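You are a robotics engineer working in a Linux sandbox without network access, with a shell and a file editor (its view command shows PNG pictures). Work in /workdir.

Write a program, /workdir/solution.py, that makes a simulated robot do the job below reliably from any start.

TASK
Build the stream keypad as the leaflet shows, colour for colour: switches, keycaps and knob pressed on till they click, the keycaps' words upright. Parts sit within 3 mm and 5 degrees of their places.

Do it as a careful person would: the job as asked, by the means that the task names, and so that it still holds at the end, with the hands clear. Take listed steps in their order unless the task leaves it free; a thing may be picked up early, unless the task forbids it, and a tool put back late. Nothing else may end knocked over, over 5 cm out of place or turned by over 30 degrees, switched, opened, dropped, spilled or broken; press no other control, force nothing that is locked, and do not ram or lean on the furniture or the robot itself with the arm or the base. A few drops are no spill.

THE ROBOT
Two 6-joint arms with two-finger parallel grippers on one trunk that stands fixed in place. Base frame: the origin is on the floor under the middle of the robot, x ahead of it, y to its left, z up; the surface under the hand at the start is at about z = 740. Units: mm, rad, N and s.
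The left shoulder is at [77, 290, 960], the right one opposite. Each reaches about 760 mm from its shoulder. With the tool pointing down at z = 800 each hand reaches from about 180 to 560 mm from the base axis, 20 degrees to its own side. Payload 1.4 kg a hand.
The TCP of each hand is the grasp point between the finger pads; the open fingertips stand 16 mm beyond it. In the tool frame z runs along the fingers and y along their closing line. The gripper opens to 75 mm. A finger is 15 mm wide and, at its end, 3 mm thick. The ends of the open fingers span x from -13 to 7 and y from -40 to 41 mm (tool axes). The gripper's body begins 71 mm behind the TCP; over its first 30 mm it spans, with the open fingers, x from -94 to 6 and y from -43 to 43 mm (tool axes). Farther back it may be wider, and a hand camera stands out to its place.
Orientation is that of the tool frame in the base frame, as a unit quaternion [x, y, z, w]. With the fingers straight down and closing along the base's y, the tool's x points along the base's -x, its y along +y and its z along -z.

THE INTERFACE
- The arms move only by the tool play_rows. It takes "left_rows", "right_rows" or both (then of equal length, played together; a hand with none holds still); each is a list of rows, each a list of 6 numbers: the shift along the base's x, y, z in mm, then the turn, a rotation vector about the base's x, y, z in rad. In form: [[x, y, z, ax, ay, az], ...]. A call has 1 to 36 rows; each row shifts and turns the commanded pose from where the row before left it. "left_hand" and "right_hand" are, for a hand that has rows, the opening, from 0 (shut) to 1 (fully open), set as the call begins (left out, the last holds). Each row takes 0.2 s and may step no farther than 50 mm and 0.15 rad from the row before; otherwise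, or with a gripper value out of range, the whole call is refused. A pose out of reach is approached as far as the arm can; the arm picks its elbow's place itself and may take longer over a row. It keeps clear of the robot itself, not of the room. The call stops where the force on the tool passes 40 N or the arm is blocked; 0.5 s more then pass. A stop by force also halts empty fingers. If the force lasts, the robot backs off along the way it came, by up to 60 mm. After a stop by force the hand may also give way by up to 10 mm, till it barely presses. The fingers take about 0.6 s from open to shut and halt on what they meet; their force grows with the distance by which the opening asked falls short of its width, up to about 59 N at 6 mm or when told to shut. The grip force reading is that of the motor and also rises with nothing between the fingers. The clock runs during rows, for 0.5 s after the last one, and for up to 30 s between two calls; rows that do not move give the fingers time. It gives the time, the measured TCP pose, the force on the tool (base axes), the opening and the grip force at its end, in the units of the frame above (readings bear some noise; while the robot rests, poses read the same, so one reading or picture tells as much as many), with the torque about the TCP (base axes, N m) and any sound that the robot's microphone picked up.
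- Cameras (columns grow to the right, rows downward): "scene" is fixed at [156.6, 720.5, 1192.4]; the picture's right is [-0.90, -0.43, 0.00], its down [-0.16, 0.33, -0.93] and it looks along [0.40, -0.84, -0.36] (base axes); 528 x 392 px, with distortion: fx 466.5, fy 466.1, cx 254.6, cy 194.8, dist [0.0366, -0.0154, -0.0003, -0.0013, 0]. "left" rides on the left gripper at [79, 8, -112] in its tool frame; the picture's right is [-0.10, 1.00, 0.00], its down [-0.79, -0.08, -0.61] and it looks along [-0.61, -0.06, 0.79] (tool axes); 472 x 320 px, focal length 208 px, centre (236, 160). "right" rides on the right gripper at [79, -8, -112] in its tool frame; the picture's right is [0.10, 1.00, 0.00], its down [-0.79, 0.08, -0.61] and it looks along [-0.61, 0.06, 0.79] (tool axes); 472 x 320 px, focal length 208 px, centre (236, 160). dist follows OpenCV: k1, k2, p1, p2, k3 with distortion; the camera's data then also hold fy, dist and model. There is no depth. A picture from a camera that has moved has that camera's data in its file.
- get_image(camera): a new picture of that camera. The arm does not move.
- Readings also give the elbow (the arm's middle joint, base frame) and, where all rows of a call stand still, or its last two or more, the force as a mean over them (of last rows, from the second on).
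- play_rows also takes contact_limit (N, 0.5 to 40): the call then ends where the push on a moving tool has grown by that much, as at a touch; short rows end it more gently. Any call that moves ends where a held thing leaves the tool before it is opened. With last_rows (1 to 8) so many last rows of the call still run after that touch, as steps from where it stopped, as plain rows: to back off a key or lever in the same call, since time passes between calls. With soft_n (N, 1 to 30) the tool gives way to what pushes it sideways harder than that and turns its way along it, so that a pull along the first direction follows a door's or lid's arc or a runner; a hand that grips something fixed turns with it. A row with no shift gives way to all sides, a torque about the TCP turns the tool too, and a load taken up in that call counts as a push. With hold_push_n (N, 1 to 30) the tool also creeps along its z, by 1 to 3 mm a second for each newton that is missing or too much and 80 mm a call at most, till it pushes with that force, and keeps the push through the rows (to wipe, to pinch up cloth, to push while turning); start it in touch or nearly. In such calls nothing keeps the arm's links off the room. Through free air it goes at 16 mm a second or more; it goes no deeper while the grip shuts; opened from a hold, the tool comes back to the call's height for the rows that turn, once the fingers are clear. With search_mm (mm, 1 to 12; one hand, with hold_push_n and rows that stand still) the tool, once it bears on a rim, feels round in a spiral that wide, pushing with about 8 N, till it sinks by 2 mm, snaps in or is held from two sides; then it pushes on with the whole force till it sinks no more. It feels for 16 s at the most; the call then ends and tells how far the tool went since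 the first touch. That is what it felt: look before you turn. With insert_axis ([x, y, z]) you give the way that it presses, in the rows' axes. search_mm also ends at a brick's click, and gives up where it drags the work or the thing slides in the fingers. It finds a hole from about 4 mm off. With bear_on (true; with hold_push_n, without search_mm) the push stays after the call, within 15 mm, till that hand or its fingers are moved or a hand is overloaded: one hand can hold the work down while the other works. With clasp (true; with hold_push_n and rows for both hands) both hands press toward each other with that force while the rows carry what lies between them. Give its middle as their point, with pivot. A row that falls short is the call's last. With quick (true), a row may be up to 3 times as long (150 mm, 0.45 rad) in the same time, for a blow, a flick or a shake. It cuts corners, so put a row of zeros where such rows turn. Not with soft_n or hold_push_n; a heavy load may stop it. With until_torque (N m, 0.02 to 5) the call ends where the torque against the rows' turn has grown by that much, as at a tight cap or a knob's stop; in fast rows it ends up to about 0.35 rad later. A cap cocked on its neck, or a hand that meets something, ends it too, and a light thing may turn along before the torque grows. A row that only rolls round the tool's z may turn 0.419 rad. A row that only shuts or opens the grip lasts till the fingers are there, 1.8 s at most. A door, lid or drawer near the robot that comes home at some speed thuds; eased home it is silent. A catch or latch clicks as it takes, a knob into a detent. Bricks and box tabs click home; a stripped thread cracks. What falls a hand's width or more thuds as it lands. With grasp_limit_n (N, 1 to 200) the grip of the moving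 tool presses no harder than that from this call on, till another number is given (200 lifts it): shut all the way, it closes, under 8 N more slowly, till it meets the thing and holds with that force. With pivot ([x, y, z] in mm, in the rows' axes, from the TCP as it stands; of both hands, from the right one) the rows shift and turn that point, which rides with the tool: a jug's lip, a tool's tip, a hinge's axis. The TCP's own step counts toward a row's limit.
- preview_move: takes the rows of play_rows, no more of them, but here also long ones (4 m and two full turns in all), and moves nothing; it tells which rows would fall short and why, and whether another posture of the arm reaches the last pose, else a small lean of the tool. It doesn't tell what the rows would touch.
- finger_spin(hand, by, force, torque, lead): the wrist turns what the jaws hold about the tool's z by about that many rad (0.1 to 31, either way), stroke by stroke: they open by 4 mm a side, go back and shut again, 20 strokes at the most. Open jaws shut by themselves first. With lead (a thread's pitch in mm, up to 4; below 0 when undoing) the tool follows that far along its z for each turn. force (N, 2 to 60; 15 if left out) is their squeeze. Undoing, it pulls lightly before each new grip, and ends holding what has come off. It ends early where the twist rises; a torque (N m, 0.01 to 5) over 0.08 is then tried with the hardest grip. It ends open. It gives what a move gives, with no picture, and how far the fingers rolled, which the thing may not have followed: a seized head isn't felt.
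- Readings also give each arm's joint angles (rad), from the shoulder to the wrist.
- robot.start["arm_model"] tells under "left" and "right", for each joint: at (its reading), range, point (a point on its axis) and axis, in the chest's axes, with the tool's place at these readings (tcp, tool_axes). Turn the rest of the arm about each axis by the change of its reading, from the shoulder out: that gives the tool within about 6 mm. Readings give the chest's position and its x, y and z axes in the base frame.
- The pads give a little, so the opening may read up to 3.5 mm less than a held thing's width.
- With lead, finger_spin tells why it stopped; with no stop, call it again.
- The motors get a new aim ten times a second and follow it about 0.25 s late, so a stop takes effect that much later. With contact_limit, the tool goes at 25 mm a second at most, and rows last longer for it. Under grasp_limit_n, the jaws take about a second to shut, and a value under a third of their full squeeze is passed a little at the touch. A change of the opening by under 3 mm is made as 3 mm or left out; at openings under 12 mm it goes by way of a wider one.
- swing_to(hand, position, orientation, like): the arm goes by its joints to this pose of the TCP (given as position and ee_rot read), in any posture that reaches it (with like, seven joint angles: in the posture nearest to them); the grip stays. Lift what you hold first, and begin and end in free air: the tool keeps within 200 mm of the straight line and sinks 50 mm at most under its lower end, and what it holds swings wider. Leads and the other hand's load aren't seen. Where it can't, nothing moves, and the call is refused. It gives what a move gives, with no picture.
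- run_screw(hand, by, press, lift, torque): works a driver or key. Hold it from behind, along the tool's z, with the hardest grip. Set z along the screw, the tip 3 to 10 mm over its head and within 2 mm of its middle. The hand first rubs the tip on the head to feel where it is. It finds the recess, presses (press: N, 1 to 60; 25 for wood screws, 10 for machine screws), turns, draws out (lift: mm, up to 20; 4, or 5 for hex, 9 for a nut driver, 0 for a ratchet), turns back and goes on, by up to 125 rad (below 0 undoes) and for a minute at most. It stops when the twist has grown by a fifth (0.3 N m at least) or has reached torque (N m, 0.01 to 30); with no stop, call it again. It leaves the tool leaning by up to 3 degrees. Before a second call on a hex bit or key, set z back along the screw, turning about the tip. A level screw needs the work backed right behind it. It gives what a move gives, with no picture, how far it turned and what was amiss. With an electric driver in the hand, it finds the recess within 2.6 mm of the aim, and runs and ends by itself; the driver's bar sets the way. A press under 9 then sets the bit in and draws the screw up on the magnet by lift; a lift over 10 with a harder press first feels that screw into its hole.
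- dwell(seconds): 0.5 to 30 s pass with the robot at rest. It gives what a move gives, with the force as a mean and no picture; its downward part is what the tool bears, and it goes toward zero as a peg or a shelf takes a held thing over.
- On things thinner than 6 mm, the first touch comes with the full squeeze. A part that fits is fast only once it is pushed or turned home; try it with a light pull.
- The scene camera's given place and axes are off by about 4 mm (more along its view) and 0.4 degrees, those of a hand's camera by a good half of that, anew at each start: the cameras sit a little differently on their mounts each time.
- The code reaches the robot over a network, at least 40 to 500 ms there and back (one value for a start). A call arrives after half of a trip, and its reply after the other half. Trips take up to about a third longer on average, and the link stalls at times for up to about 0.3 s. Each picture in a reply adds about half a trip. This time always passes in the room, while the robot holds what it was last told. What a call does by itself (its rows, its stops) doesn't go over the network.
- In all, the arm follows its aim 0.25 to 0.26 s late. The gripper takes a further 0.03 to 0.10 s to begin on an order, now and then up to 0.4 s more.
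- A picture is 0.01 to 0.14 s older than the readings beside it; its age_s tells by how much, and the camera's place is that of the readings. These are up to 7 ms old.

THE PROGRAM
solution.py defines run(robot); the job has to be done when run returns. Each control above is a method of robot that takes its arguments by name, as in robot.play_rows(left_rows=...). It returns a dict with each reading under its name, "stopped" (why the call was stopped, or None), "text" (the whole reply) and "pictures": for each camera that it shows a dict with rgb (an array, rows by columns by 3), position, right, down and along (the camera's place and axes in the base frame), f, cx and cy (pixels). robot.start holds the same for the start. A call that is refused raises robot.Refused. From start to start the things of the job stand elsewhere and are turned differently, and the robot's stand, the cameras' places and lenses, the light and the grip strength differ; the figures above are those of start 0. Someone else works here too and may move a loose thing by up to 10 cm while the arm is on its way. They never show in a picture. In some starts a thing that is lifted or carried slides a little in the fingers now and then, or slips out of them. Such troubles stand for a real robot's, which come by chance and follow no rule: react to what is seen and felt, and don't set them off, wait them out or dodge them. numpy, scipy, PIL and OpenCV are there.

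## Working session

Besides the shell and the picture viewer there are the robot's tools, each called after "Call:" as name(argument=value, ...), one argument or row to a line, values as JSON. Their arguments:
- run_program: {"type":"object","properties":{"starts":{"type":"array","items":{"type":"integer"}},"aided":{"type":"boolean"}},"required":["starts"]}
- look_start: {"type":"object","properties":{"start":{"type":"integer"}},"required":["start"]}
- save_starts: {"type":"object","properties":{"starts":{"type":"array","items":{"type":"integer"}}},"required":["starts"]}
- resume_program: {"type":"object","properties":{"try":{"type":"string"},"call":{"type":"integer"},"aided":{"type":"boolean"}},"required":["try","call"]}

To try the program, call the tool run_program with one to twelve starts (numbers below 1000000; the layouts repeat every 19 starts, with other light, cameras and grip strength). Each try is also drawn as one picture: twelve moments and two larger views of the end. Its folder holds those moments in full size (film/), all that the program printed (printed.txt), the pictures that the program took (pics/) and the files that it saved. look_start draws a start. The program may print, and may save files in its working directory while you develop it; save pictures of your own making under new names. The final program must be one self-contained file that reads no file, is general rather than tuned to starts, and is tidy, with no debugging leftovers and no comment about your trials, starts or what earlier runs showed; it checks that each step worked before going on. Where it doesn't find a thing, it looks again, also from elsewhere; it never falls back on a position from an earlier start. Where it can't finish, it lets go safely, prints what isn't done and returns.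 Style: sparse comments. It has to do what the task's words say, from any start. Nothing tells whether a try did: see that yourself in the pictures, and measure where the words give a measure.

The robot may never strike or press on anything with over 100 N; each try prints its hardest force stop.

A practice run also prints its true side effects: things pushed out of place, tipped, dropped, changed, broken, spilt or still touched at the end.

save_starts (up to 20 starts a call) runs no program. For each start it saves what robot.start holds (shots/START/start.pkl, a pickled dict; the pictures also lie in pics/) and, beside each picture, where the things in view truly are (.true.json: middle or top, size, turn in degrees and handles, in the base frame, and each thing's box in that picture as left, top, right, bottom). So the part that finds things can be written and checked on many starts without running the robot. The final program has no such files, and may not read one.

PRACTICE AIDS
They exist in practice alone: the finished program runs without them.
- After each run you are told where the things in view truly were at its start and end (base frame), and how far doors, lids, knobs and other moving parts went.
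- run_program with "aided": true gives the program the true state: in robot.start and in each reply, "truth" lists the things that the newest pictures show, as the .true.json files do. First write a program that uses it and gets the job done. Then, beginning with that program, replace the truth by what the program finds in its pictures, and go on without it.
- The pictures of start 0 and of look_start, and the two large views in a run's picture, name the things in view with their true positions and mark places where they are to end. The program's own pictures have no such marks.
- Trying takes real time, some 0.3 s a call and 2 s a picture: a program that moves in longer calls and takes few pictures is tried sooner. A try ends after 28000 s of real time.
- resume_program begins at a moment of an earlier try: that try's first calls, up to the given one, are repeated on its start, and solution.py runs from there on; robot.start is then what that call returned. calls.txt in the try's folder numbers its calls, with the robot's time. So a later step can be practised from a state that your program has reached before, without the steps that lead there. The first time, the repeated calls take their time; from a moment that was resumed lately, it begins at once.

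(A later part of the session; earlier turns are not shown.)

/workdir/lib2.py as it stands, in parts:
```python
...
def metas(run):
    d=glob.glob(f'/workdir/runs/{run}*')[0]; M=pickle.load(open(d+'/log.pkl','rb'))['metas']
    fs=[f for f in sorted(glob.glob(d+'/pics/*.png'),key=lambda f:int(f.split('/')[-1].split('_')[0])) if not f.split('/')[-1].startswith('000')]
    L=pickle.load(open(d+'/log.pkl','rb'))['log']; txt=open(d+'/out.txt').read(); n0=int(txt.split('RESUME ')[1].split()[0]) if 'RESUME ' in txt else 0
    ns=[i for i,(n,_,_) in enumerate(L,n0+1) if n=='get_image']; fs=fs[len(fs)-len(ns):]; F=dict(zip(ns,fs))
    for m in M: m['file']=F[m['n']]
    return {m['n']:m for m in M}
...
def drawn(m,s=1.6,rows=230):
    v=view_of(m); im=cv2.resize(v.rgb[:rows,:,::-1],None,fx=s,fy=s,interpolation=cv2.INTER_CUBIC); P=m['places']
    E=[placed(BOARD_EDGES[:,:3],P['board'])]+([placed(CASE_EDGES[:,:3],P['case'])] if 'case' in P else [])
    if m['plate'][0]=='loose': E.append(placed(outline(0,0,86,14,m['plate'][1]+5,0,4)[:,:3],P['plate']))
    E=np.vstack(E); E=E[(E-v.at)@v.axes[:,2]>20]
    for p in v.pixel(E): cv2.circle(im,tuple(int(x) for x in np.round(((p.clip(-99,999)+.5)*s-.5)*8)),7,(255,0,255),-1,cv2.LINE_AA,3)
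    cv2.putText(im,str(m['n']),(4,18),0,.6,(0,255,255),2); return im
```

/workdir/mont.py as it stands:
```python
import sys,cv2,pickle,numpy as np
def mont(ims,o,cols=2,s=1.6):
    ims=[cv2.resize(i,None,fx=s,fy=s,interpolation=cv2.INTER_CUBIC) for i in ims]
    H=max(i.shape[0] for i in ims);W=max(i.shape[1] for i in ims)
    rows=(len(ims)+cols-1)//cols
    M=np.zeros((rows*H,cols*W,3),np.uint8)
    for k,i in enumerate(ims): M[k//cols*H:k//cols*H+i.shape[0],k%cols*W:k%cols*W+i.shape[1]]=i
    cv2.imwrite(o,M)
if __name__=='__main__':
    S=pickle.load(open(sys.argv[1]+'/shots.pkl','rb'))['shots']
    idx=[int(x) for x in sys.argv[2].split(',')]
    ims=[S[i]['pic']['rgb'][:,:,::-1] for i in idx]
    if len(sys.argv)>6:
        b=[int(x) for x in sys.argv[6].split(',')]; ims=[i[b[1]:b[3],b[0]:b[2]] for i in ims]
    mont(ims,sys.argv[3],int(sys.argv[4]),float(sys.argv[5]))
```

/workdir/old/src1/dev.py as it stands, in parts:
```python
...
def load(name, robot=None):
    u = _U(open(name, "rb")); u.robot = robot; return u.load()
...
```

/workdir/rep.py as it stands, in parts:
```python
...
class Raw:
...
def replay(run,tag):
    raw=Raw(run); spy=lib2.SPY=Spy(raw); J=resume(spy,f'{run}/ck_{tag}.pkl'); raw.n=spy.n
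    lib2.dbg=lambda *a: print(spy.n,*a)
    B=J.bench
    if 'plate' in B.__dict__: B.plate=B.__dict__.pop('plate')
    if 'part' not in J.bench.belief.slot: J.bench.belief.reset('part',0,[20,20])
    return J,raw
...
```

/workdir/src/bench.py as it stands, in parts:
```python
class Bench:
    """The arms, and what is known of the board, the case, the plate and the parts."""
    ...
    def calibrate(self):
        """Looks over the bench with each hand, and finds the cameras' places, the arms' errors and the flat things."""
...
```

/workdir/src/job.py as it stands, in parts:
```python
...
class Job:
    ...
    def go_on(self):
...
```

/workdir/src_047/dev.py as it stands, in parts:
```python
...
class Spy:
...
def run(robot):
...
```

```bash
cd /workdir && cat lib2.py; cat src/flat.py src/edges.py; cat rep.py
```

```text
import os; os.environ["OMP_NUM_THREADS"]=os.environ["OPENBLAS_NUM_THREADS"]="1"
import pickle,sys,glob,json,os,io,time
_cwd=os.getcwd(); os.chdir('/tmp')
for f in open('/workdir/order.txt').read().split(): exec(compile(open(f'/workdir/src/{f}.py').read(),f'/workdir/src/{f}.py','exec'))
os.chdir(_cwd)
from mont import mont
dbg=print
def revive(v):
    v.image=v.rgb.astype(np.float32); return v
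def close(run):
    d=load(glob.glob(f'/workdir/runs/{run}/close.pkl')[0])
    for v in d['views']+[o[3] for o in d['out']]: revive(v)
    return d
def crop(v,p,r=30,gamma=0.75):
    c=np.round(v.pixel(p)).astype(int).clip(0,[471,319]); im=cv2.copyMakeBorder(v.rgb[:,:,::-1],r,r,r,r,0)[c[1]:c[1]+2*r,c[0]:c[0]+2*r]
    return np.clip((im/255.)**gamma*275,0,255).astype(np.uint8)
def show(P,s=5):
    im=P.image
    a=cv2.resize(np.clip((im[:,:,::-1]/255)**.75*275,0,255).astype(np.uint8),None,fx=s,fy=s,interpolation=cv2.INTER_CUBIC)
    px=((P.view.pixel(P.solid.points@P.R.T+P.p)-P.low+.5)*s-.5)
    b=a.copy()
    for k in P.solid.showing((P.view.at-P.p)@P.R):
        q=np.round(px[P.solid.faces[k]]*8).astype(np.int32); mk=np.zeros(a.shape[:2],np.uint8); cv2.fillConvexPoly(mk,q,255,shift=3); b[mk>0]=a[mk>0]
        cv2.polylines(b,[q],True,(255,0,255),1,cv2.LINE_AA,3)
    return b
def tile(ims,out,cols,n=150):
    mont([cv2.resize(i,None,fx=n/max(i.shape),fy=n/max(i.shape),interpolation=cv2.INTER_AREA) for i in ims],out,cols,1)
KIND={'keypad switch':SWITCH,'stream keycap':KEYCAP,'volume knob':KNOB}
def overlay(B,v,s=2,rows=230):
    im=cv2.resize(v.rgb[:rows,:,::-1],None,fx=s,fy=s,interpolation=cv2.INTER_CUBIC)
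    for name,edges,pixels,normal,weight,seen in v.found:
        px=v.pixel(placed(edges[:,:3],B.belief[name])); miss=np.abs(((px-pixels)*normal).sum(1))
        for p,m,w,sn in zip(px,miss,weight,seen):
            if sn: cv2.circle(im,tuple(int(x) for x in np.round(((p+.5)*s-.5)*8)),9,(0,255,0) if m<.8 and w>0 else (0,0,255),-1,cv2.LINE_AA,3)
    return im
def metas(run):
    d=glob.glob(f'/workdir/runs/{run}*')[0]; M=pickle.load(open(d+'/log.pkl','rb'))['metas']
    fs=[f for f in sorted(glob.glob(d+'/pics/*.png'),key=lambda f:int(f.split('/')[-1].split('_')[0])) if not f.split('/')[-1].startswith('000')]
    L=pickle.load(open(d+'/log.pkl','rb'))['log']; txt=open(d+'/out.txt').read(); n0=int(txt.split('RESUME ')[1].split()[0]) if 'RESUME ' in txt else 0
    ns=[i for i,(n,_,_) in enumerate(L,n0+1) if n=='get_image']; fs=fs[len(fs)-len(ns):]; F=dict(zip(ns,fs))
    for m in M: m['file']=F[m['n']]
    return {m['n']:m for m in M}
def view_of(m):
    v=View.__new__(View); v.rgb=cv2.imread(m['file'])[:,:,::-1].copy(); v.image=v.rgb.astype(np.float32); v.size=np.array([472,320])
    for k in ('at','axes','f','c','p','R','width'): setattr(v,k,m[k])
    v.fingers=cover(v,[h@v.R.T+v.p for h in finger_hulls(v.width)],1); v.fingers[218:]=255; v.gripper=cv2.dilate(v.fingers,np.ones((7,7),np.uint8)); v.meta=m
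    return v
def drawn(m,s=1.6,rows=230):
    v=view_of(m); im=cv2.resize(v.rgb[:rows,:,::-1],None,fx=s,fy=s,interpolation=cv2.INTER_CUBIC); P=m['places']
    E=[placed(BOARD_EDGES[:,:3],P['board'])]+([placed(CASE_EDGES[:,:3],P['case'])] if 'case' in P else [])
    if m['plate'][0]=='loose': E.append(placed(outline(0,0,86,14,m['plate'][1]+5,0,4)[:,:3],P['plate']))
    E=np.vstack(E); E=E[(E-v.at)@v.axes[:,2]>20]
    for p in v.pixel(E): cv2.circle(im,tuple(int(x) for x in np.round(((p.clip(-99,999)+.5)*s-.5)*8)),7,(255,0,255),-1,cv2.LINE_AA,3)
    cv2.putText(im,str(m['n']),(4,18),0,.6,(0,255,255),2); return im


TABLE, MAT, RIM, CASE_TOP = 740.0, 749.0, 757.0, 769.1
ROW, PITCH, SHAFT = -17.5, 24.0, 88.0
PLATE, HOLE, RAILS = (86.0, 14.0, 5.0), 7.1, 757.0
SOCKETS, PINS = ROW + PITCH * (np.arange(6) - 2.5), (ROW - 78, ROW + 78)

BOARD_EDGES = np.vstack(
    [flipped(outline(0, -0.5, 268.2, 153, MAT, LIGHT, 10, trim=5, sigma=0.6))]
    + [edge((u, -148, MAT), (u, 148, MAT), LIGHT, 12, line=50) for u in range(-250, 251, 50)]
    + [edge((-262, v, MAT), (262, v, MAT), LIGHT, 12, line=50) for v in range(-100, 101, 50)])
CASE_OUTLINE = outline(0, 0, 108.9, 38.9, CASE_TOP, LIGHT, 6, trim=5, sigma=0.8)
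CASE_EDGES = np.vstack([CASE_OUTLINE, outline(ROW, 0, 86.55, 16.4, CASE_TOP, GREEN, 4)]
                       + [outline(u, 0, 6.75, 6.75, CASE_TOP, LIGHT, 4, line=10) for u in SOCKETS])
PLATE_BOX = box(0, 0, *PLATE[:2], 0, PLATE[2])


def frame(place):
    return rot([0, 0, place[2]]), np.array([place[0], place[1], 0.0])


def facing(axes):
    """Of a thing's two like turns, the one whose y points away from the robot."""
    return axes @ rot(UP * np.pi * (axes[0, 1] < 0))


def placed(points, place):
    R, t = frame(place)
    return np.asarray(points, float) @ R.T + t


def plate_edges(eye):
    """The plate's outline, which is vague where a side shows, and the rims that hide a hole's wall from eye."""
    (a, b, thick), out = PLATE, []
    corners = [(-a, -b), (a, -b), (a, b), (-a, b)]
    for i, near in enumerate((eye[1] < -b, eye[0] > a, eye[1] > b, eye[0] < -a)):
        z = thick * (0.5 if near else 1)
        out.append(edge((*corners[i], z), (*corners[i - 3], z), BRASS, 4, sigma=1.5 if near else 0.35)[1:-1])
    for u in SOCKETS - ROW:
        rim = flipped(outline(u, 0, HOLE, HOLE, thick, BRASS, 3, trim=2.5))
        near = [eye[1] < -HOLE, eye[0] > u + HOLE, eye[1] > HOLE, eye[0] < u - HOLE]
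        out.append(rim[np.repeat(near, len(rim) // 4)])
    return np.vstack(out)


def seated_edges(eye):
    """The case with the plate on it, which hides the far edge of the circuit board."""
    side = np.sign(eye[1])
    near = edge((ROW + 84 * side, 16.4 * side, CASE_TOP), (ROW - 84 * side, 16.4 * side, CASE_TOP), GREEN, 4)
    seat = [ROW, 0, CASE_TOP]
    return np.vstack([CASE_OUTLINE, near, moved(plate_edges(eye - seat), np.eye(3), seat)])


def usable(view, edges, reach):
    """Thin lines are sought only from close by or where they show far apart, vague edges only from afar."""
    sight = view.at - edges[:, :3]
    apart = edges[:, 7] * view.f[0] * sight[:, 2] / np.linalg.norm(sight, axis=1) / np.linalg.norm(np.cross(sight, edges[:, 3:6]), axis=1)
    return ((edges[:, 7] == 0) | (reach < np.maximum(4.5, apart / 4))) & ((edges[:, 8] < 1.2) | (reach > 2.5))


def seek_rectangle(view, score, z, a, b, band, turns):
    """The best place for a level rectangle of half sides a and b that scores higher than its surround."""
    cell = 4.0 if a > 150 else 2.0
    x, y = np.meshgrid(np.arange(150, 900, cell), np.arange(-500, 600, cell))
    points = np.stack([x, y, np.full_like(x, z)], -1)
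    pixels = view.pixel(points)
    known = (sample(view.gripper, pixels) == 0) & (pixels > 1).all(-1) & (pixels < view.size - 2).all(-1)
    level = sample(score.astype(np.float32), pixels) * known
    n = int((np.hypot(a, b) + band) / cell)
    dx, dy = np.meshgrid(*[np.arange(-n, n + 1) * cell] * 2)
    best = (-np.inf, None)
    for turn in turns:
        c, s = np.cos(turn), np.sin(turn)
        out = np.maximum(np.abs(c * dx + s * dy) - a, np.abs(c * dy - s * dx) - b)
        kernel = np.where(np.abs(out) < band, -np.sign(out), 0).astype(np.float32)
        reply = cv2.filter2D(level, -1, kernel / np.abs(kernel).sum(), borderType=cv2.BORDER_CONSTANT)
        k = np.unravel_index(reply.argmax(), reply.shape)
        if reply[k] > best[0]:
            best = (float(reply[k]), np.array([x[k], y[k], turn]))
    return best


def register(belief, view, things, reaches, offset=0):
    """Corrects the belief by the edges in one picture. things(view) lists name, edges and mask for each thing.
    Gives, for each, how many samples were in view and how many of them fit."""
    arm, prior, info = view.arm, belief.mean.copy(), np.linalg.inv(belief.cov)
    belief.mean = prior + offset
    for reach in reaches:
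        arm.place_camera(view)
        found = []
        for name, edges, hidden in things(view):
            there = moved(edges, *frame(belief[name]))
            sight = view.at - there[:, :3]
            use = usable(view, there, reach) & (sight[:, 2] > 0.17 * np.linalg.norm(sight, axis=1))
            found.append((name, edges[use], *find_edges(view, there[use], reach, hidden)))
        loose = max(1.0, reach / 2.5)
        for _ in range(4):
            rate = arm.place_camera(view)
            A, b, tally = info.copy(), info @ (belief.mean - prior), {}
            for name, edges, pixels, normal, weight, seen in found:
                points = placed(edges[:, :3], belief[name])
                miss = ((view.pixel(points) - pixels) * normal).sum(1)
                g = pixel_rate(view, points, normal)
                J = -np.c_[g, np.cross(points - view.p, g)] @ rate
                J[:, belief.slot[name]] = np.c_[g[:, :2], np.cross(points - frame(belief[name])[1], g)[:, 2]]
                w = 0.25 * weight / loose ** 2 / (1 + (miss / (0.7 * loose)) ** 2) ** 2
                A += J.T @ (J * w[:, None])
                b += J.T @ (w * miss)
                tally[name] = (int(seen.sum()), int(((np.abs(miss) < 0.8) & (weight > 0)).sum()))
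            belief.mean = belief.mean - np.linalg.solve(A, b)
    arm.place_camera(view)
    view.found = found
    return tally, np.linalg.inv(A)


def sight_part(belief, view, seen):
    """Corrects the belief by where a picture shows the part that is being taken, and gives the part's place."""
    pixel, rate = view.pixel(seen), view.arm.place_camera(view)
    belief.fade("part", 1, [0.3, 0.3])
    for _ in range(2):
        point = np.r_[belief["part"], seen[2]]
        g, miss = pixel_rate(view, np.array([point, point]), np.eye(2)), view.pixel(point) - pixel
        J = -np.c_[g, np.cross(point - view.p, g)] @ rate
        J[:, belief.slot["part"]] = g[:, :2]
        spread = J @ belief.cov @ J.T + 0.6 ** 2 * np.eye(2)
        if miss @ np.linalg.solve(spread, miss) < 16:
            break
        belief.reset("part", seen[:2], [20, 20])
    gain = belief.cov @ J.T @ np.linalg.inv(spread)
    belief.mean, belief.cov = belief.mean - gain @ miss, belief.cov - gain @ spread @ gain.T
    view.arm.place_camera(view)
    return np.r_[belief["part"], seen[2]]


def fit_plate(view, p, R, sigma, hidden, reaches=(6, 4, 3, 2)):
    """The share of the plate's edges that fit one picture, and its pose in all six ways."""
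    x, sigma = np.zeros(6), np.array(sigma, float)
    for reach in reaches:
        S = rot(x[3:]) @ R
        edges = plate_edges((view.at - p - x[:3]) @ S)
        edges = edges[usable(view, moved(edges, S, p + x[:3]), reach)]
        pixels, normal, weight, seen = find_edges(view, moved(edges, S, p + x[:3]), reach, hidden)
        loose = max(1.0, reach / 2.5)
        for _ in range(4):
            arms = edges[:, :3] @ (rot(x[3:]) @ R).T
            miss = ((view.pixel(arms + p + x[:3]) - pixels) * normal).sum(1)
            g = pixel_rate(view, arms + p + x[:3], normal)
            J = np.c_[g, np.cross(arms, g)]
            w = 0.25 * weight / loose ** 2 / (1 + (miss / (0.7 * loose)) ** 2) ** 2
            x -= np.linalg.solve(J.T @ (J * w[:, None]) + np.diag(sigma ** -2), J.T @ (w * miss) + x / sigma ** 2)
    return ((np.abs(miss) < 0.8) & (weight > 0)).sum() / (seen.sum() + 15), p + x[:3], rot(x[3:]) @ R


LIGHT, GREEN, BRASS = range(3)
MIXES = np.array([[1 / 3, 1 / 3, 1 / 3], [-0.5, 1, -0.5], [0.7, 0.3, -1]], np.float32)
TIP = 14.1


def sample(image, pixels):
    shape = pixels.shape[:-1]
    if not pixels.size:
        return np.zeros(shape + image.shape[2:], image.dtype)
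    flat = np.ascontiguousarray(pixels.reshape(shape[0], -1, 2), np.float32)
    out = cv2.remap(image, flat, None, cv2.INTER_LINEAR, borderMode=cv2.BORDER_REPLICATE)
    return out.reshape(shape + image.shape[2:])


def edge(a, b, channel, step, line=0, sigma=0.35):
    """Samples on a level edge, with the higher value on its left seen from above, or on a thin bright stripe that
    lies line mm from the next. Columns: point, direction, channel, line, sigma in pixels."""
    a, b = np.array(a, float), np.array(b, float)
    length = np.linalg.norm(b - a)
    n = max(1, int(length / step))
    t = (np.arange(n)[:, None] + 0.5) / n
    return np.c_[a + t * (b - a), np.tile(np.r_[(b - a) / length, channel, line, sigma], (n, 1))]


def outline(u, v, a, b, z, channel, step, trim=1.5, **kw):
    """The four edges of a rectangle of half sides a and b; z may differ for front, right, back and left."""
    c = np.array([(u - a, v - b), (u + a, v - b), (u + a, v + b), (u - a, v + b)], float)
    out = []
    for i, h in enumerate(np.broadcast_to(z, 4)):
        p, q = c[i], c[(i + 1) % 4]
        d = (q - p) / np.linalg.norm(q - p) * trim
        out.append(edge([*(p + d), h], [*(q - d), h], channel, step, **kw))
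    return np.vstack(out)


def flipped(edges):
    return edges * [1, 1, 1, -1, -1, -1, 1, 1, 1]


def moved(edges, R, t):
    return np.c_[edges[:, :3] @ R.T + t, edges[:, 3:6] @ R.T, edges[:, 6:]]


def find_edges(view, edges, reach, hidden):
    """Seeks each sample across its edge. Gives the pixel found, the normal and a weight (0 where none is found)."""
    at = view.pixel(edges[:, :3])
    along = view.pixel(edges[:, :3] + edges[:, 3:6]) - at
    along /= np.linalg.norm(along, axis=1, keepdims=True) + 1e-9
    normal = np.c_[-along[:, 1], along[:, 0]]
    half = int(np.ceil(2 * reach)) + 6
    s = np.arange(-half, half + 1) / 2
    grid = at[:, None] + s[None, :, None] * normal[:, None]
    rgb = sum(sample(view.image, grid + k * along[:, None]) for k in (-2, -1, 0, 1, 2)) / 5
    value = np.einsum("nsc,nc->ns", rgb, MIXES[edges[:, 6].astype(int)])
    step = gaussian_filter1d(value, 1.5, axis=1, order=1, mode="nearest") * -4.5
    stripe = gaussian_filter1d(value, 2.0, axis=1, order=2, mode="nearest") * -16
    reply = np.where(edges[:, 7:8] > 0, stripe, step)
    blocked = sample(hidden, grid) > 0
    blocked |= (grid < 2).any(-1) | (grid > view.size - 3).any(-1)
    blocked = maximum_filter1d(blocked.view(np.uint8), 7, axis=1) > 0
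    peak = (reply > np.roll(reply, 1, 1)) & (reply >= np.roll(reply, -1, 1)) & (np.abs(s) <= reach) & ~blocked
    score = np.where(peak, reply * np.exp(-0.5 * (s / reach) ** 2), -1)
    k = np.clip(score.argmax(1), 1, 2 * half - 1)
    i = np.arange(len(k))
    a, b, c = reply[i, k - 1], reply[i, k], reply[i, k + 1]
    offset = s[k] + 0.25 * (c - a) / np.maximum(2 * b - a - c, 1e-6)
    seen = ~blocked[:, half] & ((edges[:, :3] - view.at) @ view.axes[:, 2] > 25)
    found = seen & (score[i, k] > 0) & (b > np.where(edges[:, 7] > 0, 2.0, 5.0))
    weight = found / (edges[:, 8] ** 2 + (2.0 / np.maximum(b, 1)) ** 2)
    return at + np.where(found, offset, 0)[:, None] * normal, normal, weight, seen


def pixel_rate(view, points, normal):
    """How the pixel moves along the normal as the point moves."""
    q = (points - view.at) @ view.axes
    z = np.maximum(q[:, 2], 1.0)
    g = normal * view.f / z[:, None]
    return np.c_[g, -(g * q[:, :2]).sum(1) / z] @ view.axes.T


def finger_edges(width):
    corners = np.array([(6.5, 7.45, -15), (5.9, 2.7, TIP), (5.9, 0, TIP), (-6.1, 0, TIP), (-31, 0.8, -15)])
    out = []
    for side in (-1, 1):
        c = (corners + [0, width / 2, 0]) * [1, side, 1]
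        for i, step in enumerate((3.5, 2, 2.9, 6)):
            out.append(edge(*c[i:i + 2][::-side], LIGHT, step))
    return np.vstack(out)


def finger_hulls(width):
    tip = [(5.9, 0, TIP), (5.9, 2.7, TIP), (-6.1, 0, TIP), (-6.1, 2.7, TIP)]
    knee = [(6.5, 0, -15), (6.5, 7.5, -15), (-31, 0, -15), (-31, 5, -15)]
    base = [(9, 0, -66), (9, 27, -66), (9, 24, -52), (-90, 0, -60)]
    return [(np.array(part, float) + [0, width / 2, 0]) * [1, side, 1]
            for side in (-1, 1) for part in (tip + knee, knee + base)]


def cover(view, hulls, grow=0):
    mask = np.zeros(view.size[::-1], np.uint8)
    for points in hulls:
        if ((points - view.at) @ view.axes[:, 2]).min() > 5:
            hull = cv2.convexHull(np.round(np.clip(view.pixel(points), -2000, 2000) * 8).astype(np.int32))
            cv2.fillConvexPoly(mask, hull, 255, shift=3)
    return cv2.dilate(mask, np.ones((2 * grow + 1,) * 2, np.uint8))


def box(u, v, a, b, low, high):
    return np.array([(u + i * a, v + j * b, z) for i in (-1, 1) for j in (-1, 1) for z in (low, high)], float)


@lru_cache(None)
def gripper_points(opening):
    """Points over the fingers, the body and the camera, in the tool's axes."""
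    points = [*product((63, 79, 95), range(-24, 25, 12), (-130, -114, -98)), *box(-44, 0, 50, 45, -100, -71)]
    for z in (TIP + 1, 12, 9, 6, 2, -3, -9, -15, -27, -40, -55):
        back, front, thick = (np.interp(z, (-66, -15, TIP), v) for v in ((-90, -31, -6.1), (9, 6.5, 5.9), (27, 7.5, 2.7)))
        points += product(np.linspace(back, front, 5 if z > 0 else 8), np.outer((-1, 1), (opening / 2, opening / 2 + thick)).flat, [z])
    return np.array(points)


def stand_gap(p, R):
    """How far the camera and the gripper's body are from the robot's stand."""
    centres = np.array([(79, 0, -112), (-44, 0, -85)]) @ R.T + p
    return (np.linalg.norm(np.maximum(centres[:, ::2] - (161, 835), 0), axis=1) - (36, 92)).min()
# replay of a recorded run: Replay(run, tag) gives a Job at that checkpoint whose robot repeats the recorded replies
from lib2 import *
import lib2
class End(BaseException): pass
class Raw:
    class Refused(Exception): pass
    def __init__(s,run):
        s.d=glob.glob(f'/workdir/runs/{run}')[0]; s.L=pickle.load(open(s.d+'/log.pkl','rb'))['log']; s.M=metas(run); s.n=0; s.stop=1e9
        s.start=pickle.load(open('/workdir/shots/%d/start.pkl'%(int(run.split('start')[1])%19),'rb'))
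    def __getattr__(s,name):
        if name.startswith('__'): raise AttributeError(name)
        def call(**kw):
            if s.n>=min(len(s.L),s.stop) or s.L[s.n][0]!=name: raise End(s.n+1,name)
            r=dict(s.L[s.n][2]); s.n+=1
            if name=='get_image':
                m=s.M[s.n]; pic=json.load(open(m['file'][:-4]+'.json')); pic['rgb']=cv2.imread(m['file'])[:,:,::-1].copy()
                r['pictures']={kw['camera']:pic}; r['truth']=m['truth']
            return r
        return call
def replay(run,tag):
    raw=Raw(run); spy=lib2.SPY=Spy(raw); J=resume(spy,f'{run}/ck_{tag}.pkl'); raw.n=spy.n
    lib2.dbg=lambda *a: print(spy.n,*a)
    B=J.bench
    if 'plate' in B.__dict__: B.plate=B.__dict__.pop('plate')
    if 'part' not in J.bench.belief.slot: J.bench.belief.reset('part',0,[20,20])
    return J,raw
if __name__=='__main__':
    J,raw=replay(sys.argv[1],sys.argv[2]); raw.stop=int(sys.argv[3]) if sys.argv[3:] else 1e9
    try: J.go_on()
    except End as e: print('end',e)
```

```bash
cd /workdir && cat > t23.py <<'E'
import glob,sys,pickle,numpy as np
for f in sorted(sum([glob.glob(f'runs/{r}*/log.pkl') for r in sys.argv[1:]],[])):
    D=pickle.load(open(f,'rb'))
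    print(f.split('/')[1],' '.join('%s%d/%d,%d/%d'%(m['arm'][0],*m['tally']['board'][::-1],*m['tally'].get('case',(0,0))[::-1]) for m in D['metas'][:10]))
E
python3 t23.py 047 048 042
```

```text
042_start0 l401/416,160/163 l95/100,0/0 l193/206,67/69 l196/202,153/169 l0/0,0/0 r378/395,143/148 r63/70,0/0 r238/243,39/42 r168/172,132/138 r0/0,0/0
042_start12 l362/390,162/164 l67/71,0/0 l224/232,23/26 l175/184,137/153 l0/0,0/0 r382/403,132/141 r61/63,0/0 r187/201,35/37 r161/166,73/93 r0/0,0/0
042_start2 l377/401,194/202 l90/97,0/0 l207/212,71/72 l224/248,202/210 l5/5,0/0 r383/421,146/150 r53/55,0/0 r130/145,34/34 r165/178,33/44 r0/0,0/0
042_start4 l351/367,234/236 l230/237,16/16 l282/297,179/183 l321/356,48/60 l71/75,0/0 r352/365,228/236 r168/177,102/104 r286/294,144/147 r344/372,29/40 r51/55,0/0
047_start0 l401/417,157/163 l95/102,0/0 l194/207,43/43 l192/196,150/164 l0/0,0/0 r372/389,138/144 r71/74,0/0 r231/238,30/32 r163/168,124/132 r0/0,0/0
047_start11 l386/411,106/145 l79/83,0/0 l253/266,34/58 l210/217,63/116 l2/2,0/0 r376/397,154/163 r46/54,0/0 r168/178,13/13 r121/124,115/137 r0/0,0/0
047_start12 l359/389,160/162 l69/71,0/0 l227/234,28/28 l182/191,138/152 l0/0,0/0 r382/404,134/140 r62/63,0/0 r191/204,34/37 r163/167,67/89 r0/0,0/0
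047_start2 l376/399,195/202 l88/96,0/0 l204/212,75/77 l233/250,202/209 l5/5,0/0 r382/418,150/151 r51/53,0/0 r137/144,44/44 r165/179,34/45 r0/0,0/0
048_start11 l382/407,106/141 l74/76,0/0 l257/266,37/61 l208/219,64/117 l2/2,0/0 r376/397,161/163 r49/56,0/0 r171/180,14/14 r114/117,107/132 r0/0,0/0
048_start20 l383/402,207/215 l65/71,0/0 l189/201,112/118 l234/247,142/167 l23/23,0/0 r417/444,185/190 r40/41,0/0 r106/111,18/18 r178/184,3/12 r0/0,0/0
048_start22 l424/432,202/214 l155/165,0/0 l235/246,100/107 l268/288,134/145 l13/14,0/0 r414/427,198/214 r151/158,0/0 r249/250,136/149 r264/274,53/66 r14/17,0/0
048_start24 l412/424,210/217 l118/124,0/0 l240/245,136/143 l236/252,69/80 l17/17,0/0 r412/426,170/182 r116/121,0/0 r257/261,113/122 r215/223,84/102 r13/13,0/0
048_start26 l386/406,203/210 l94/95,0/0 l214/223,69/72 l204/217,192/214 l0/0,0/0 r376/412,131/147 r49/57,0/0 r161/179,53/55 r142/153,58/73 r0/0,0/0
048_start29 l208/351,226/236 l88/182,53/53 l114/211,150/177 l143/294,177/180 l37/83,0/0 r273/290,43/236 r83/85,13/130 r279/291,16/57 r286/308,3/85 r66/66,0/0
```

Call:
save_starts(
  starts=[20,22,24,26,29],
)

```text
shots/20: start.pkl, pics/000_scene.true.json, pics/000_right.true.json, pics/000_left.true.json
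shots/22: start.pkl, pics/000_scene.true.json, pics/000_right.true.json, pics/000_left.true.json
shots/24: start.pkl, pics/000_scene.true.json, pics/000_right.true.json, pics/000_left.true.json
shots/26: start.pkl, pics/000_scene.true.json, pics/000_right.true.json, pics/000_left.true.json
shots/29: start.pkl, pics/000_scene.true.json, pics/000_right.true.json, pics/000_left.true.json
```

```bash
cd /workdir && cat > t24.py <<'E'
from lib2 import *
M=metas(sys.argv[1]); ims=[drawn(M[int(n)]) for n in sys.argv[2:]]
mont(ims,'v/a.png',2,1)
E
python3 -c "
from lib2 import *
M=metas('048_start29'); print([(n,m['places']) for n,m in M.items()][:10])"; python3 t24.py 048_start29 2 6 14 18
```

```text
[(3, {'board': array([536.4, 127.3,  -1.6]), 'case': array([525.4, 127.2,  -1.6])}), (5, {'board': array([536.2, 127.4,  -1.6]), 'case': array([525.2, 127.2,  -1.6])}), (7, {'board': array([536.8, 126.7,  -1.6]), 'case': array([525.7, 126.5,  -1.6])}), (9, {'board': array([536.7, 126.7,  -1.6]), 'case': array([525.5, 126.5,  -1.6])}), (11, {'board': array([536.6, 126.7,  -1.6]), 'case': array([525.5, 126.6,  -1.6])}), (14, {'board': array([536.5, 126.6,  -1.6]), 'case': array([525.4, 126.5,  -1.6])}), (16, {'board': array([536.3, 126.5,  -1.6]), 'case': array([525.3, 126.4,  -1.6])}), (18, {'board': array([536.4, 127.1,  -1.6]), 'case': array([525.4, 126.9,  -1.6])}), (20, {'board': array([536.4, 127.3,  -1.6]), 'case': array([525.4, 127.1,  -1.6])}), (22, {'board': array([536.1, 127. ,  -1.6]), 'case': array([525.1, 126.8,  -1.6])})]Traceback (most recent call last):
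  File "/workdir/t24.py", line 2, in <module>
    M=metas(sys.argv[1]); ims=[drawn(M[int(n)]) for n in sys.argv[2:]]
                                     ~^^^^^^^^
KeyError: 2
```

```bash
cd /workdir && python3 t24.py 048_start29 3 7 14 18; python3 -c "
import json
for t in (lambda j: j['things'] if isinstance(j,dict) else j)(json.load(open('shots/29/pics/000_scene.true.json'))):
    if 'board' in t['name'] or 'case' in t['name']: print(t)
"
```

```text
{'name': 'keypad case', 'centre': [527.0, 130.0, 766.0], 'size': [220.0, 80.0, 34.0], 'yaw': -90.0, 'tilt': 0, 'foot_top_z': [749.0, 783.0], 'box': [135, 226, 250, 289]}
{'name': 'keypad work board', 'centre': [522.0, 130.0, 748.0], 'size': [550.0, 320.0, 17.0], 'yaw': -90.0, 'tilt': 0, 'foot_top_z': [740.0, 757.0], 'box': [-10, 206, 348, 383]}
```

View /workdir/v/a.png

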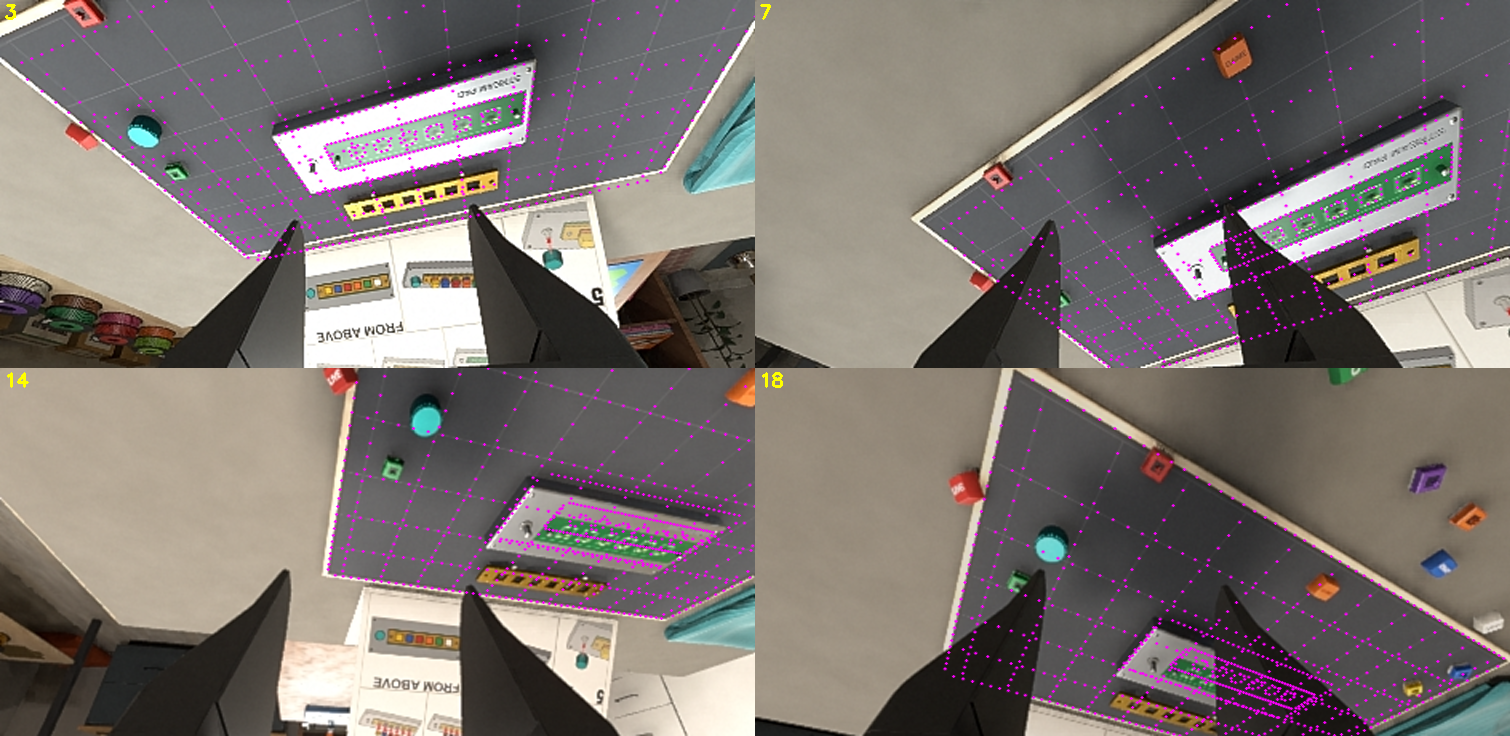

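```bash
cd /workdir && cat > t25.py <<'E'
from rep import *
import lib2
def fresh(run):
    raw=Raw(run); s=int(run.split('start')[1]); raw.start=pickle.load(open('/workdir/shots/%d/start.pkl'%s,'rb'))
    spy=lib2.SPY=Spy(raw); lib2.dbg=lambda *a: None
    return Bench(spy),raw
if __name__=='__main__':
    B,raw=fresh(sys.argv[1])
    _r=lib2.register
    def reg(b,view,things,reaches,offset=0):
        t=_r(b,view,things,reaches,offset); print(view.n,reaches[0],t[0],b['board'],b[view.arm.name][:6]*57); return t
    lib2.register=reg
    _f=B.find_board
    def fb(v): _f(v); print('found',B.belief['board'])
    B.find_board=fb
    B.calibrate()
E
python3 t25.py 048_start29 | head -50
```

```text
found [542.  124.   -1.6]
3 26 {'board': (486, 130)} [532.3 144.5  -1.6] [ 0.1 -0.1 -0.1  1.4  1.1 -2.2]
3 26 {'board': (487, 132)} [532.4 145.4  -1.6] [ 0.1 -0.1 -0.1  1.4  1.1 -2.3]
3 26 {'board': (494, 256)} [535.8 131.7  -1.6] [ 0.   0.   0.1  0.5  0.2 -0.6]
3 26 {'board': (510, 126)} [584.5 131.1  -1.5] [ 0.2  0.4  0.2 -3.5  1.4 -1.8]
3 26 {'board': (510, 126)} [584.4 132.4  -1.5] [ 0.2  0.3  0.2 -3.3  1.5 -2. ]
3 26 {'board': (495, 256)} [535.8 131.7  -1.6] [ 0.   0.   0.1  0.5  0.2 -0.6]
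3 26 {'board': (372, 124)} [498.8 184.9  -1.6] [ 0.1 -0.3 -0.8  0.1  0.8 -1.5]
3 26 {'board': (454, 106)} [578.3 184.8  -1.6] [ 0.3 -0.9 -1.7 -2.2 -0.9  2.1]
3 26 {'board': (508, 124)} [538.2  17.7  -1.5] [-0.4 -0.9 -1.1  0.7  0.3 -0.3]
3 26 {'board': (508, 136)} [586.9 168.8  -1.6] [ 0.3  0.5  1.3  2.4 -0.1 -0.6]
3 26 {'board': (403, 185)} [484.9 134.5  -1.6] [-0.1 -0.1 -0.5  0.4  1.4 -1.4]
3 26 {'board': (519, 127)} [539.2  23.8  -1.6] [-0.4 -0.1  0.1  1.   1.  -0.4]
3 26 {'board': (374, 59)} [535.9 188.3  -1.5] [ 0.5 -0.8 -1.7 -1.4  0.8 -4.7]
3 26 {'board': (428, 175)} [525.3 194.3  -1.6] [ 0.2 -0.3 -0.4  1.5  0.  -1.2]
3 26 {'board': (486, 133)} [532.7 146.3  -1.6] [ 0.1 -0.1 -0.1  1.4  1.2 -2.3]
3 26 {'board': (248, 48)} [428.   88.7  -1.6] [-0.4 -0.8 -1.9 -0.6  1.1 -1. ]
3 26 {'board': (470, 158)} [545.3 169.7  -1.6] [ 0.2 -0.6 -0.8  1.4 -1.4  0.6]
3 26 {'board': (485, 149)} [528.4 139.6  -1.6] [ 0.1 -0.2 -0.2  1.8  0.5 -1.9]
3 26 {'board': (403, 184)} [484.8 134.5  -1.6] [-0.1 -0.1 -0.5  0.4  1.4 -1.4]
3 26 {'board': (493, 132)} [587.9 175.4  -1.5] [ 0.4  0.7  1.6  2.1 -0.8 -1.8]
3 26 {'board': (245, 61)} [460.2 114.5  -1.5] [-0.2 -0.5 -1.9 -4.   1.2 -1.4]
3 26 {'board': (565, 193)} [598.5  11.9  -1.5] [-0.2 -0.8 -0.8  0.1 -0.3  0.4]
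3 26 {'board': (501, 195)} [599.4 163.   -1.5] [ 0.4  0.2 -0.1 -3.8 -0.3  0.2]
3 26 {'board': (489, 124)} [556.2  65.7  -1.5] [-0.1 -0.7 -1.4 -2.2  0.8 -0.9]
3 26 {'board': (489, 143)} [570.5  66.8  -1.6] [-0.2  1.1  2.3  2.3  0.5 -0. ]
3 26 {'board': (450, 129)} [634.2 -11.   -1.6] [-0.4  0.   1.3  3.   1.6 -0.4]
3 26 {'board': (436, 122)} [595.  240.8  -1.5] [ 0.7  0.6  1.2  0.4 -4.1  0.9]
3 26 {'board': (541, 256)} [622.6 130.3  -1.6] [ 0.2 -0.2  0.2  0.5  0.2 -0.4]
3 26 {'board': (471, 174)} [601.4 213.5  -1.6] [ 0.6  0.3 -0.1 -4.2  0.1 -0.3]
3 26 {'board': (480, 173)} [566.1 182.9  -1.6] [ 0.3 -0.3 -0.4 -0.1  0.  -0.8]
3 26 {'board': (518, 176)} [583.4 131.   -1.5] [ 0.2  0.2  0.2 -2.1  1.  -1.3]
3 26 {'board': (512, 107)} [584.3 118.7  -1.5] [ 0.3 -0.2 -0.2 -0.7  0.2 -2.9]
3 26 {'board': (417, 118)} [546.9 233.9  -1.6] [ 0.5  0.  -0.2 -0.2 -0.8 -0.8]
3 26 {'board': (497, 211)} [526.3  19.7  -1.5] [-0.5  0.   0.1  0.3  0.8  0. ]
3 26 {'board': (438, 71)} [513.9 126.2  -1.7] [-0.3 -0.5 -1.  -0.2 -0.8  3.8]
3 26 {'board': (381, 184)} [519.4 240.4  -1.6] [ 0.4 -0.2 -0.4  1.6 -0.6 -1.2]
3 26 {'board': (512, 148)} [586.  163.   -1.6] [ 0.3  0.2  1.   3.2 -0.9 -0.2]
3 26 {'board': (496, 115)} [515.8  67.   -1.6] [-0.3  0.3  0.6  0.6  0.7  0.2]
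3 26 {'board': (257, 88)} [517.2 226.1  -1.5] [ 0.5 -1.1 -2.5 -2.8 -0.1 -1.9]
3 26 {'board': (476, 107)} [533.3  89.8  -1.6] [-0.3 -1.5 -2.2  2.4  1.2 -0.8]
5 12 {'board': (212, 106)} [537.4 130.3  -1.6] [ 0.   0.3 -0.3  0.2  0.1 -0.7]
7 12 {'board': (310, 158)} [539.3 130.2  -1.6] [ 0.   0.5 -0.6  0.4  0.1 -0.4]
9 12 {'board': (405, 178)} [539.8 129.3  -1.6] [-0.   0.9 -1.   0.6  0.2 -0.6]
11 12 {'board': (83, 37)} [539.5 129.5  -1.6] [-0.1  0.9 -0.9  0.6  0.2 -0.5]
14 26 {'board': (450, 343)} [537.9 126.8  -1.6] [-1.   0.3 -0.5 -2.  -0.6  2.1]
14 26 {'board': (450, 343)} [537.9 126.8  -1.6] [-1.   0.3 -0.5 -2.  -0.6  2.1]
14 26 {'board': (450, 343)} [537.9 126.8  -1.6] [-1.   0.3 -0.5 -2.  -0.6  2.1]
14 26 {'board': (450, 343)} [537.9 126.8  -1.6] [-1.   0.3 -0.5 -2.  -0.6  2.1]
14 26 {'board': (450, 343)} [537.9 126.8  -1.6] [-1.   0.3 -0.5 -2.  -0.6  2.1]Exception ignored on flushing sys.stdout:
BrokenPipeError: [Errno 32] Broken pipe
```

```bash
cd /workdir && grep -n -i "plate\|laid\|TROUBLE" runs/048_start24/out.txt | cut -c1-220 | sed -n 1,50p
```

```text
1:22 find plate 0.79 [670.4 -27.5 757. ] [ -0.   -0.  -90.1] False [([673.0, -17.0, 759.0], -89.0, 0)]
2:22 find plate 0.79 [670.5 -27.5 757. ] [ -0.   -0.  -90.1] False [([673.0, -17.0, 759.0], -89.0, 0)]
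87:117 plate grip right cost 3.7 False lean 41
88:119   plate 0.85 [-2.  -1.3 -0. ] [-0.  -0.   0.1] {'board': (119, 117), 'case': (0, 0)}
89:121   plate 0.79 [-0.   0.2 -0. ] [-0.   0.   0.1] {'board': (101, 99), 'case': (0, 0)}
91:123   plate 0.79 [0.1 0.1 0. ] [-0.   0.   0.1] {'board': (101, 98), 'case': (0, 0)}
93:125   plate 0.81 [-0.  -0.1  0. ] [-0.   0.  -0.1] {'board': (100, 97), 'case': (0, 0)}
96:127 plate gripped 17.7 [ 1.2 -0.2  1. ] [-1.7 -0.1  2.8] [([673.0, -17.0, 759.0], -89.0, 0)]
97:128   plate 0.74 [1.3 0.1 0. ] [-0.  -0.  -0.3] {'board': (103, 90), 'case': (0, 0)}
98:130   held plate [ 7.1 77.  16.3] 0.76 gaps [ 19.7 179.9 -12.1  19.6 178.3  -9.5] [([665.0, -21.0, 761.0], -89.0, 3)]
99:132   held plate [ 5.5 77.3 15. ] 0.40 gaps [ 58.2  73.  -19.5  58.2  72.2 -18.2] [([560.0, -63.0, 753.0], -89.0, 1)]
100:133 laid [-2.4 -1.9  2.8] [ 548.9 -144.6  765.4] [([560.0, -63.0, 753.0], -89.0, 1)]
101:138 find plate 0.67 [562.  -66.2 740. ] [  0.  -0. -89.] False [([560.0, -63.0, 751.0], -89.0, 0)]
102:138 plate grip right cost 0.5 True lean 26
103:140   plate 0.46 [ 3.5 -0.3  0. ] [-0.  -0.  -0.8] {'board': (257, 244), 'case': (110, 67)}
104:142   plate 0.40 [2.2 0.6 0. ] [ 0.  -0.  -0.1] {'board': (224, 192), 'case': (105, 62)}
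106:144   plate 0.39 [-0.3 -0.   0. ] [ 0.  -0.  -0.1] {'board': (223, 191), 'case': (103, 59)}
108:146   plate 0.40 [0.2 0.1 0. ] [-0.  -0.  -0.1] {'board': (226, 193), 'case': (106, 62)}
110:148   plate 0.41 [ 0.  -0.2  0. ] [-0.  -0.   0.1] {'board': (221, 187), 'case': (97, 57)}
112:150   plate 0.40 [-0.1  0.   0. ] [-0. -0.  0.] {'board': (223, 189), 'case': (101, 59)}
115:151 TROUBLE the fingers do not get to their place ['    arm.reach(*hold.tool(*bench.plate), 2)', '    raise Trouble("the fingers do not get to their place")']
116:154 plate grip right cost 0.5 True lean 26
117:157   plate 0.40 [-0.2  0.1  0. ] [ 0. -0. -0.] {'board': (226, 199), 'case': (105, 60)}
118:159   plate 0.39 [ 0.3 -0.   0. ] [-0.  -0.  -0.1] {'board': (225, 193), 'case': (108, 62)}
120:161   plate 0.42 [-0.1 -0.1  0. ] [-0. -0.  0.] {'board': (222, 187), 'case': (102, 59)}
122:163   plate 0.43 [ 0.1  0.  -0. ] [-0. -0.  0.] {'board': (223, 191), 'case': (101, 61)}
124:165   plate 0.41 [-0.1 -0.1  0. ] [-0. -0.  0.] {'board': (223, 194), 'case': (102, 59)}
126:167   plate 0.40 [0.2 0.2 0. ] [-0. -0. -0.] {'board': (222, 194), 'case': (103, 59)}
129:168 TROUBLE the fingers do not get to their place ['    arm.reach(*hold.tool(*bench.plate), 2)', '    raise Trouble("the fingers do not get to their place")']
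130:171 plate grip right cost 0.5 True lean 26
131:174   plate 0.40 [0. 0. 0.] [-0. -0.  0.] {'board': (226, 197), 'case': (117, 62)}
132:176   plate 0.40 [-0.1  0.   0. ] [-0. -0. -0.] {'board': (226, 195), 'case': (108, 62)}
134:178   plate 0.40 [-0.1 -0.2  0. ] [-0. -0. -0.] {'board': (222, 189), 'case': (103, 60)}
136:180   plate 0.40 [0.1 0.1 0. ] [-0. -0. -0.] {'board': (222, 184), 'case': (103, 59)}
138:182   plate 0.41 [0.  0.1 0. ] [-0.  -0.   0.1] {'board': (223, 193), 'case': (103, 59)}
140:184   plate 0.40 [ 0.1 -0.1  0. ] [-0.  -0.  -0.1] {'board': (225, 195), 'case': (105, 61)}
143:185 TROUBLE the fingers do not get to their place ['    arm.reach(*hold.tool(*bench.plate), 2)', '    raise Trouble("the fingers do not get to their place")']
144:188 plate grip right cost 0.5 True lean 26
145:191   plate 0.41 [0.1 0.1 0. ] [-0.  -0.   0.1] {'board': (224, 201), 'case': (117, 64)}
146:193   plate 0.40 [-0.1  0.1  0. ] [-0. -0. -0.] {'board': (226, 198), 'case': (110, 63)}
148:195   plate 0.44 [-0.2 -0.3  0. ] [-0. -0. -0.] {'board': (222, 195), 'case': (98, 57)}
150:197   plate 0.41 [0.3 0.1 0. ] [-0. -0.  0.] {'board': (223, 185), 'case': (105, 62)}
152:199   plate 0.40 [-0.2  0.   0. ] [-0. -0. -0.] {'board': (222, 194), 'case': (103, 59)}
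154:201   plate 0.41 [-0.   0.1  0. ] [-0. -0.  0.] {'board': (226, 195), 'case': (105, 60)}
157:202 TROUBLE the fingers do not get to their place ['    arm.reach(*hold.tool(*bench.plate), 2)', '    raise Trouble("the fingers do not get to their place")']
158:205 plate grip right cost 0.5 True lean 26
159:208   plate 0.40 [0.2 0.1 0. ] [-0. -0.  0.] {'board': (228, 191), 'case': (113, 63)}
160:210   plate 0.42 [-0.1 -0.   0. ] [ 0.  -0.  -0.1] {'board': (222, 193), 'case': (111, 62)}
162:212   plate 0.42 [ 0.1 -0.2  0. ] [-0.  -0.   0.1] {'board': (224, 187), 'case': (100, 58)}
164:214   plate 0.40 [-0.3  0.   0. ] [-0. -0.  0.] {'board': (223, 194), 'case': (100, 58)}
```

```bash
cd /workdir && cat > t26.py <<'E'
from rep import *
import lib2
J,raw=replay('048_start24','near'); raw.stop=138
B=J.bench
_f=B.plate_fit
def pf(view,p,R,*a):
    r=_f(view,p,R,*a)
    if view.n==138 and r[0]>.45: print('%.2f'%r[0],p,r[1],a[-1])
    return r
B.plate_fit=pf
try: J.go_on()
except End as e: print(e)
E
python3 t26.py | tail -32 | cut -c1-150; python3 t24.py 048_start24 138 144
```

```text
0.52 [554. -84. 749.] [553.8 -84.3 750.8] True
0.53 [554. -92. 749.] [555.3 -92.5 749. ] False
0.54 [554. -92. 749.] [556.4 -92.1 747.6] True
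0.48 [ 554. -100.  749.] [ 553.7 -102.7  751.4] True
0.50 [548. -46. 757.] [548.2 -47.1 757. ] False
0.59 [548. -46. 757.] [550.4 -47.1 754.4] True
0.54 [548. -54. 757.] [549.5 -54.5 755.8] True
0.45 [548. -62. 757.] [548.2 -59.7 757. ] False
0.46 [548. -62. 757.] [548.4 -59.7 757. ] True
0.57 [548. -70. 757.] [548.6 -70.4 757. ] False
0.73 [548. -70. 757.] [553.2 -69.4 751.3] True
0.51 [548. -78. 757.] [548.6 -74.7 757. ] False
0.68 [548. -78. 757.] [551.2 -70.5 753.9] True
0.47 [548. -86. 757.] [548.6 -83.4 757. ] False
0.48 [548. -86. 757.] [549.8 -83.3 755.7] True
0.48 [548. -94. 757.] [549.  -94.1 757. ] False
0.56 [548. -94. 757.] [550.4 -94.1 755.4] True
0.48 [ 548. -102.  757.] [ 553.  -102.5  752.3] True
0.55 [540.  -48.  769.1] [541.3 -47.6 766.2] True
0.57 [540.  -56.  769.1] [542.4 -52.1 764.8] True
0.45 [540.  -64.  769.1] [538.4 -64.3 769.1] False
0.45 [540.  -64.  769.1] [538.7 -64.1 768.7] True
0.51 [540.  -72.  769.1] [542.  -71.5 765.9] True
0.52 [540.  -80.  769.1] [541.2 -80.3 767.1] True
0.45 [540.  -96.  769.1] [539.1 -96.6 770.1] True
0.54 [536.  -52.  775.1] [537.  -52.1 772. ] True
0.53 [536.  -60.  775.1] [534.  -57.9 776. ] True
0.53 [536.  -76.  775.1] [536.9 -78.9 772.5] True
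0.45 [536.  -84.  775.1] [534.8 -83.  774.2] True
138 find plate 0.67 [562.  -66.2 740. ] [  0.  -0. -89.] False [([560.0, -63.0, 751.0], -89.0, 0)]
138 plate grip right cost 0.5 True lean 26
(139, 'play_rows')
```

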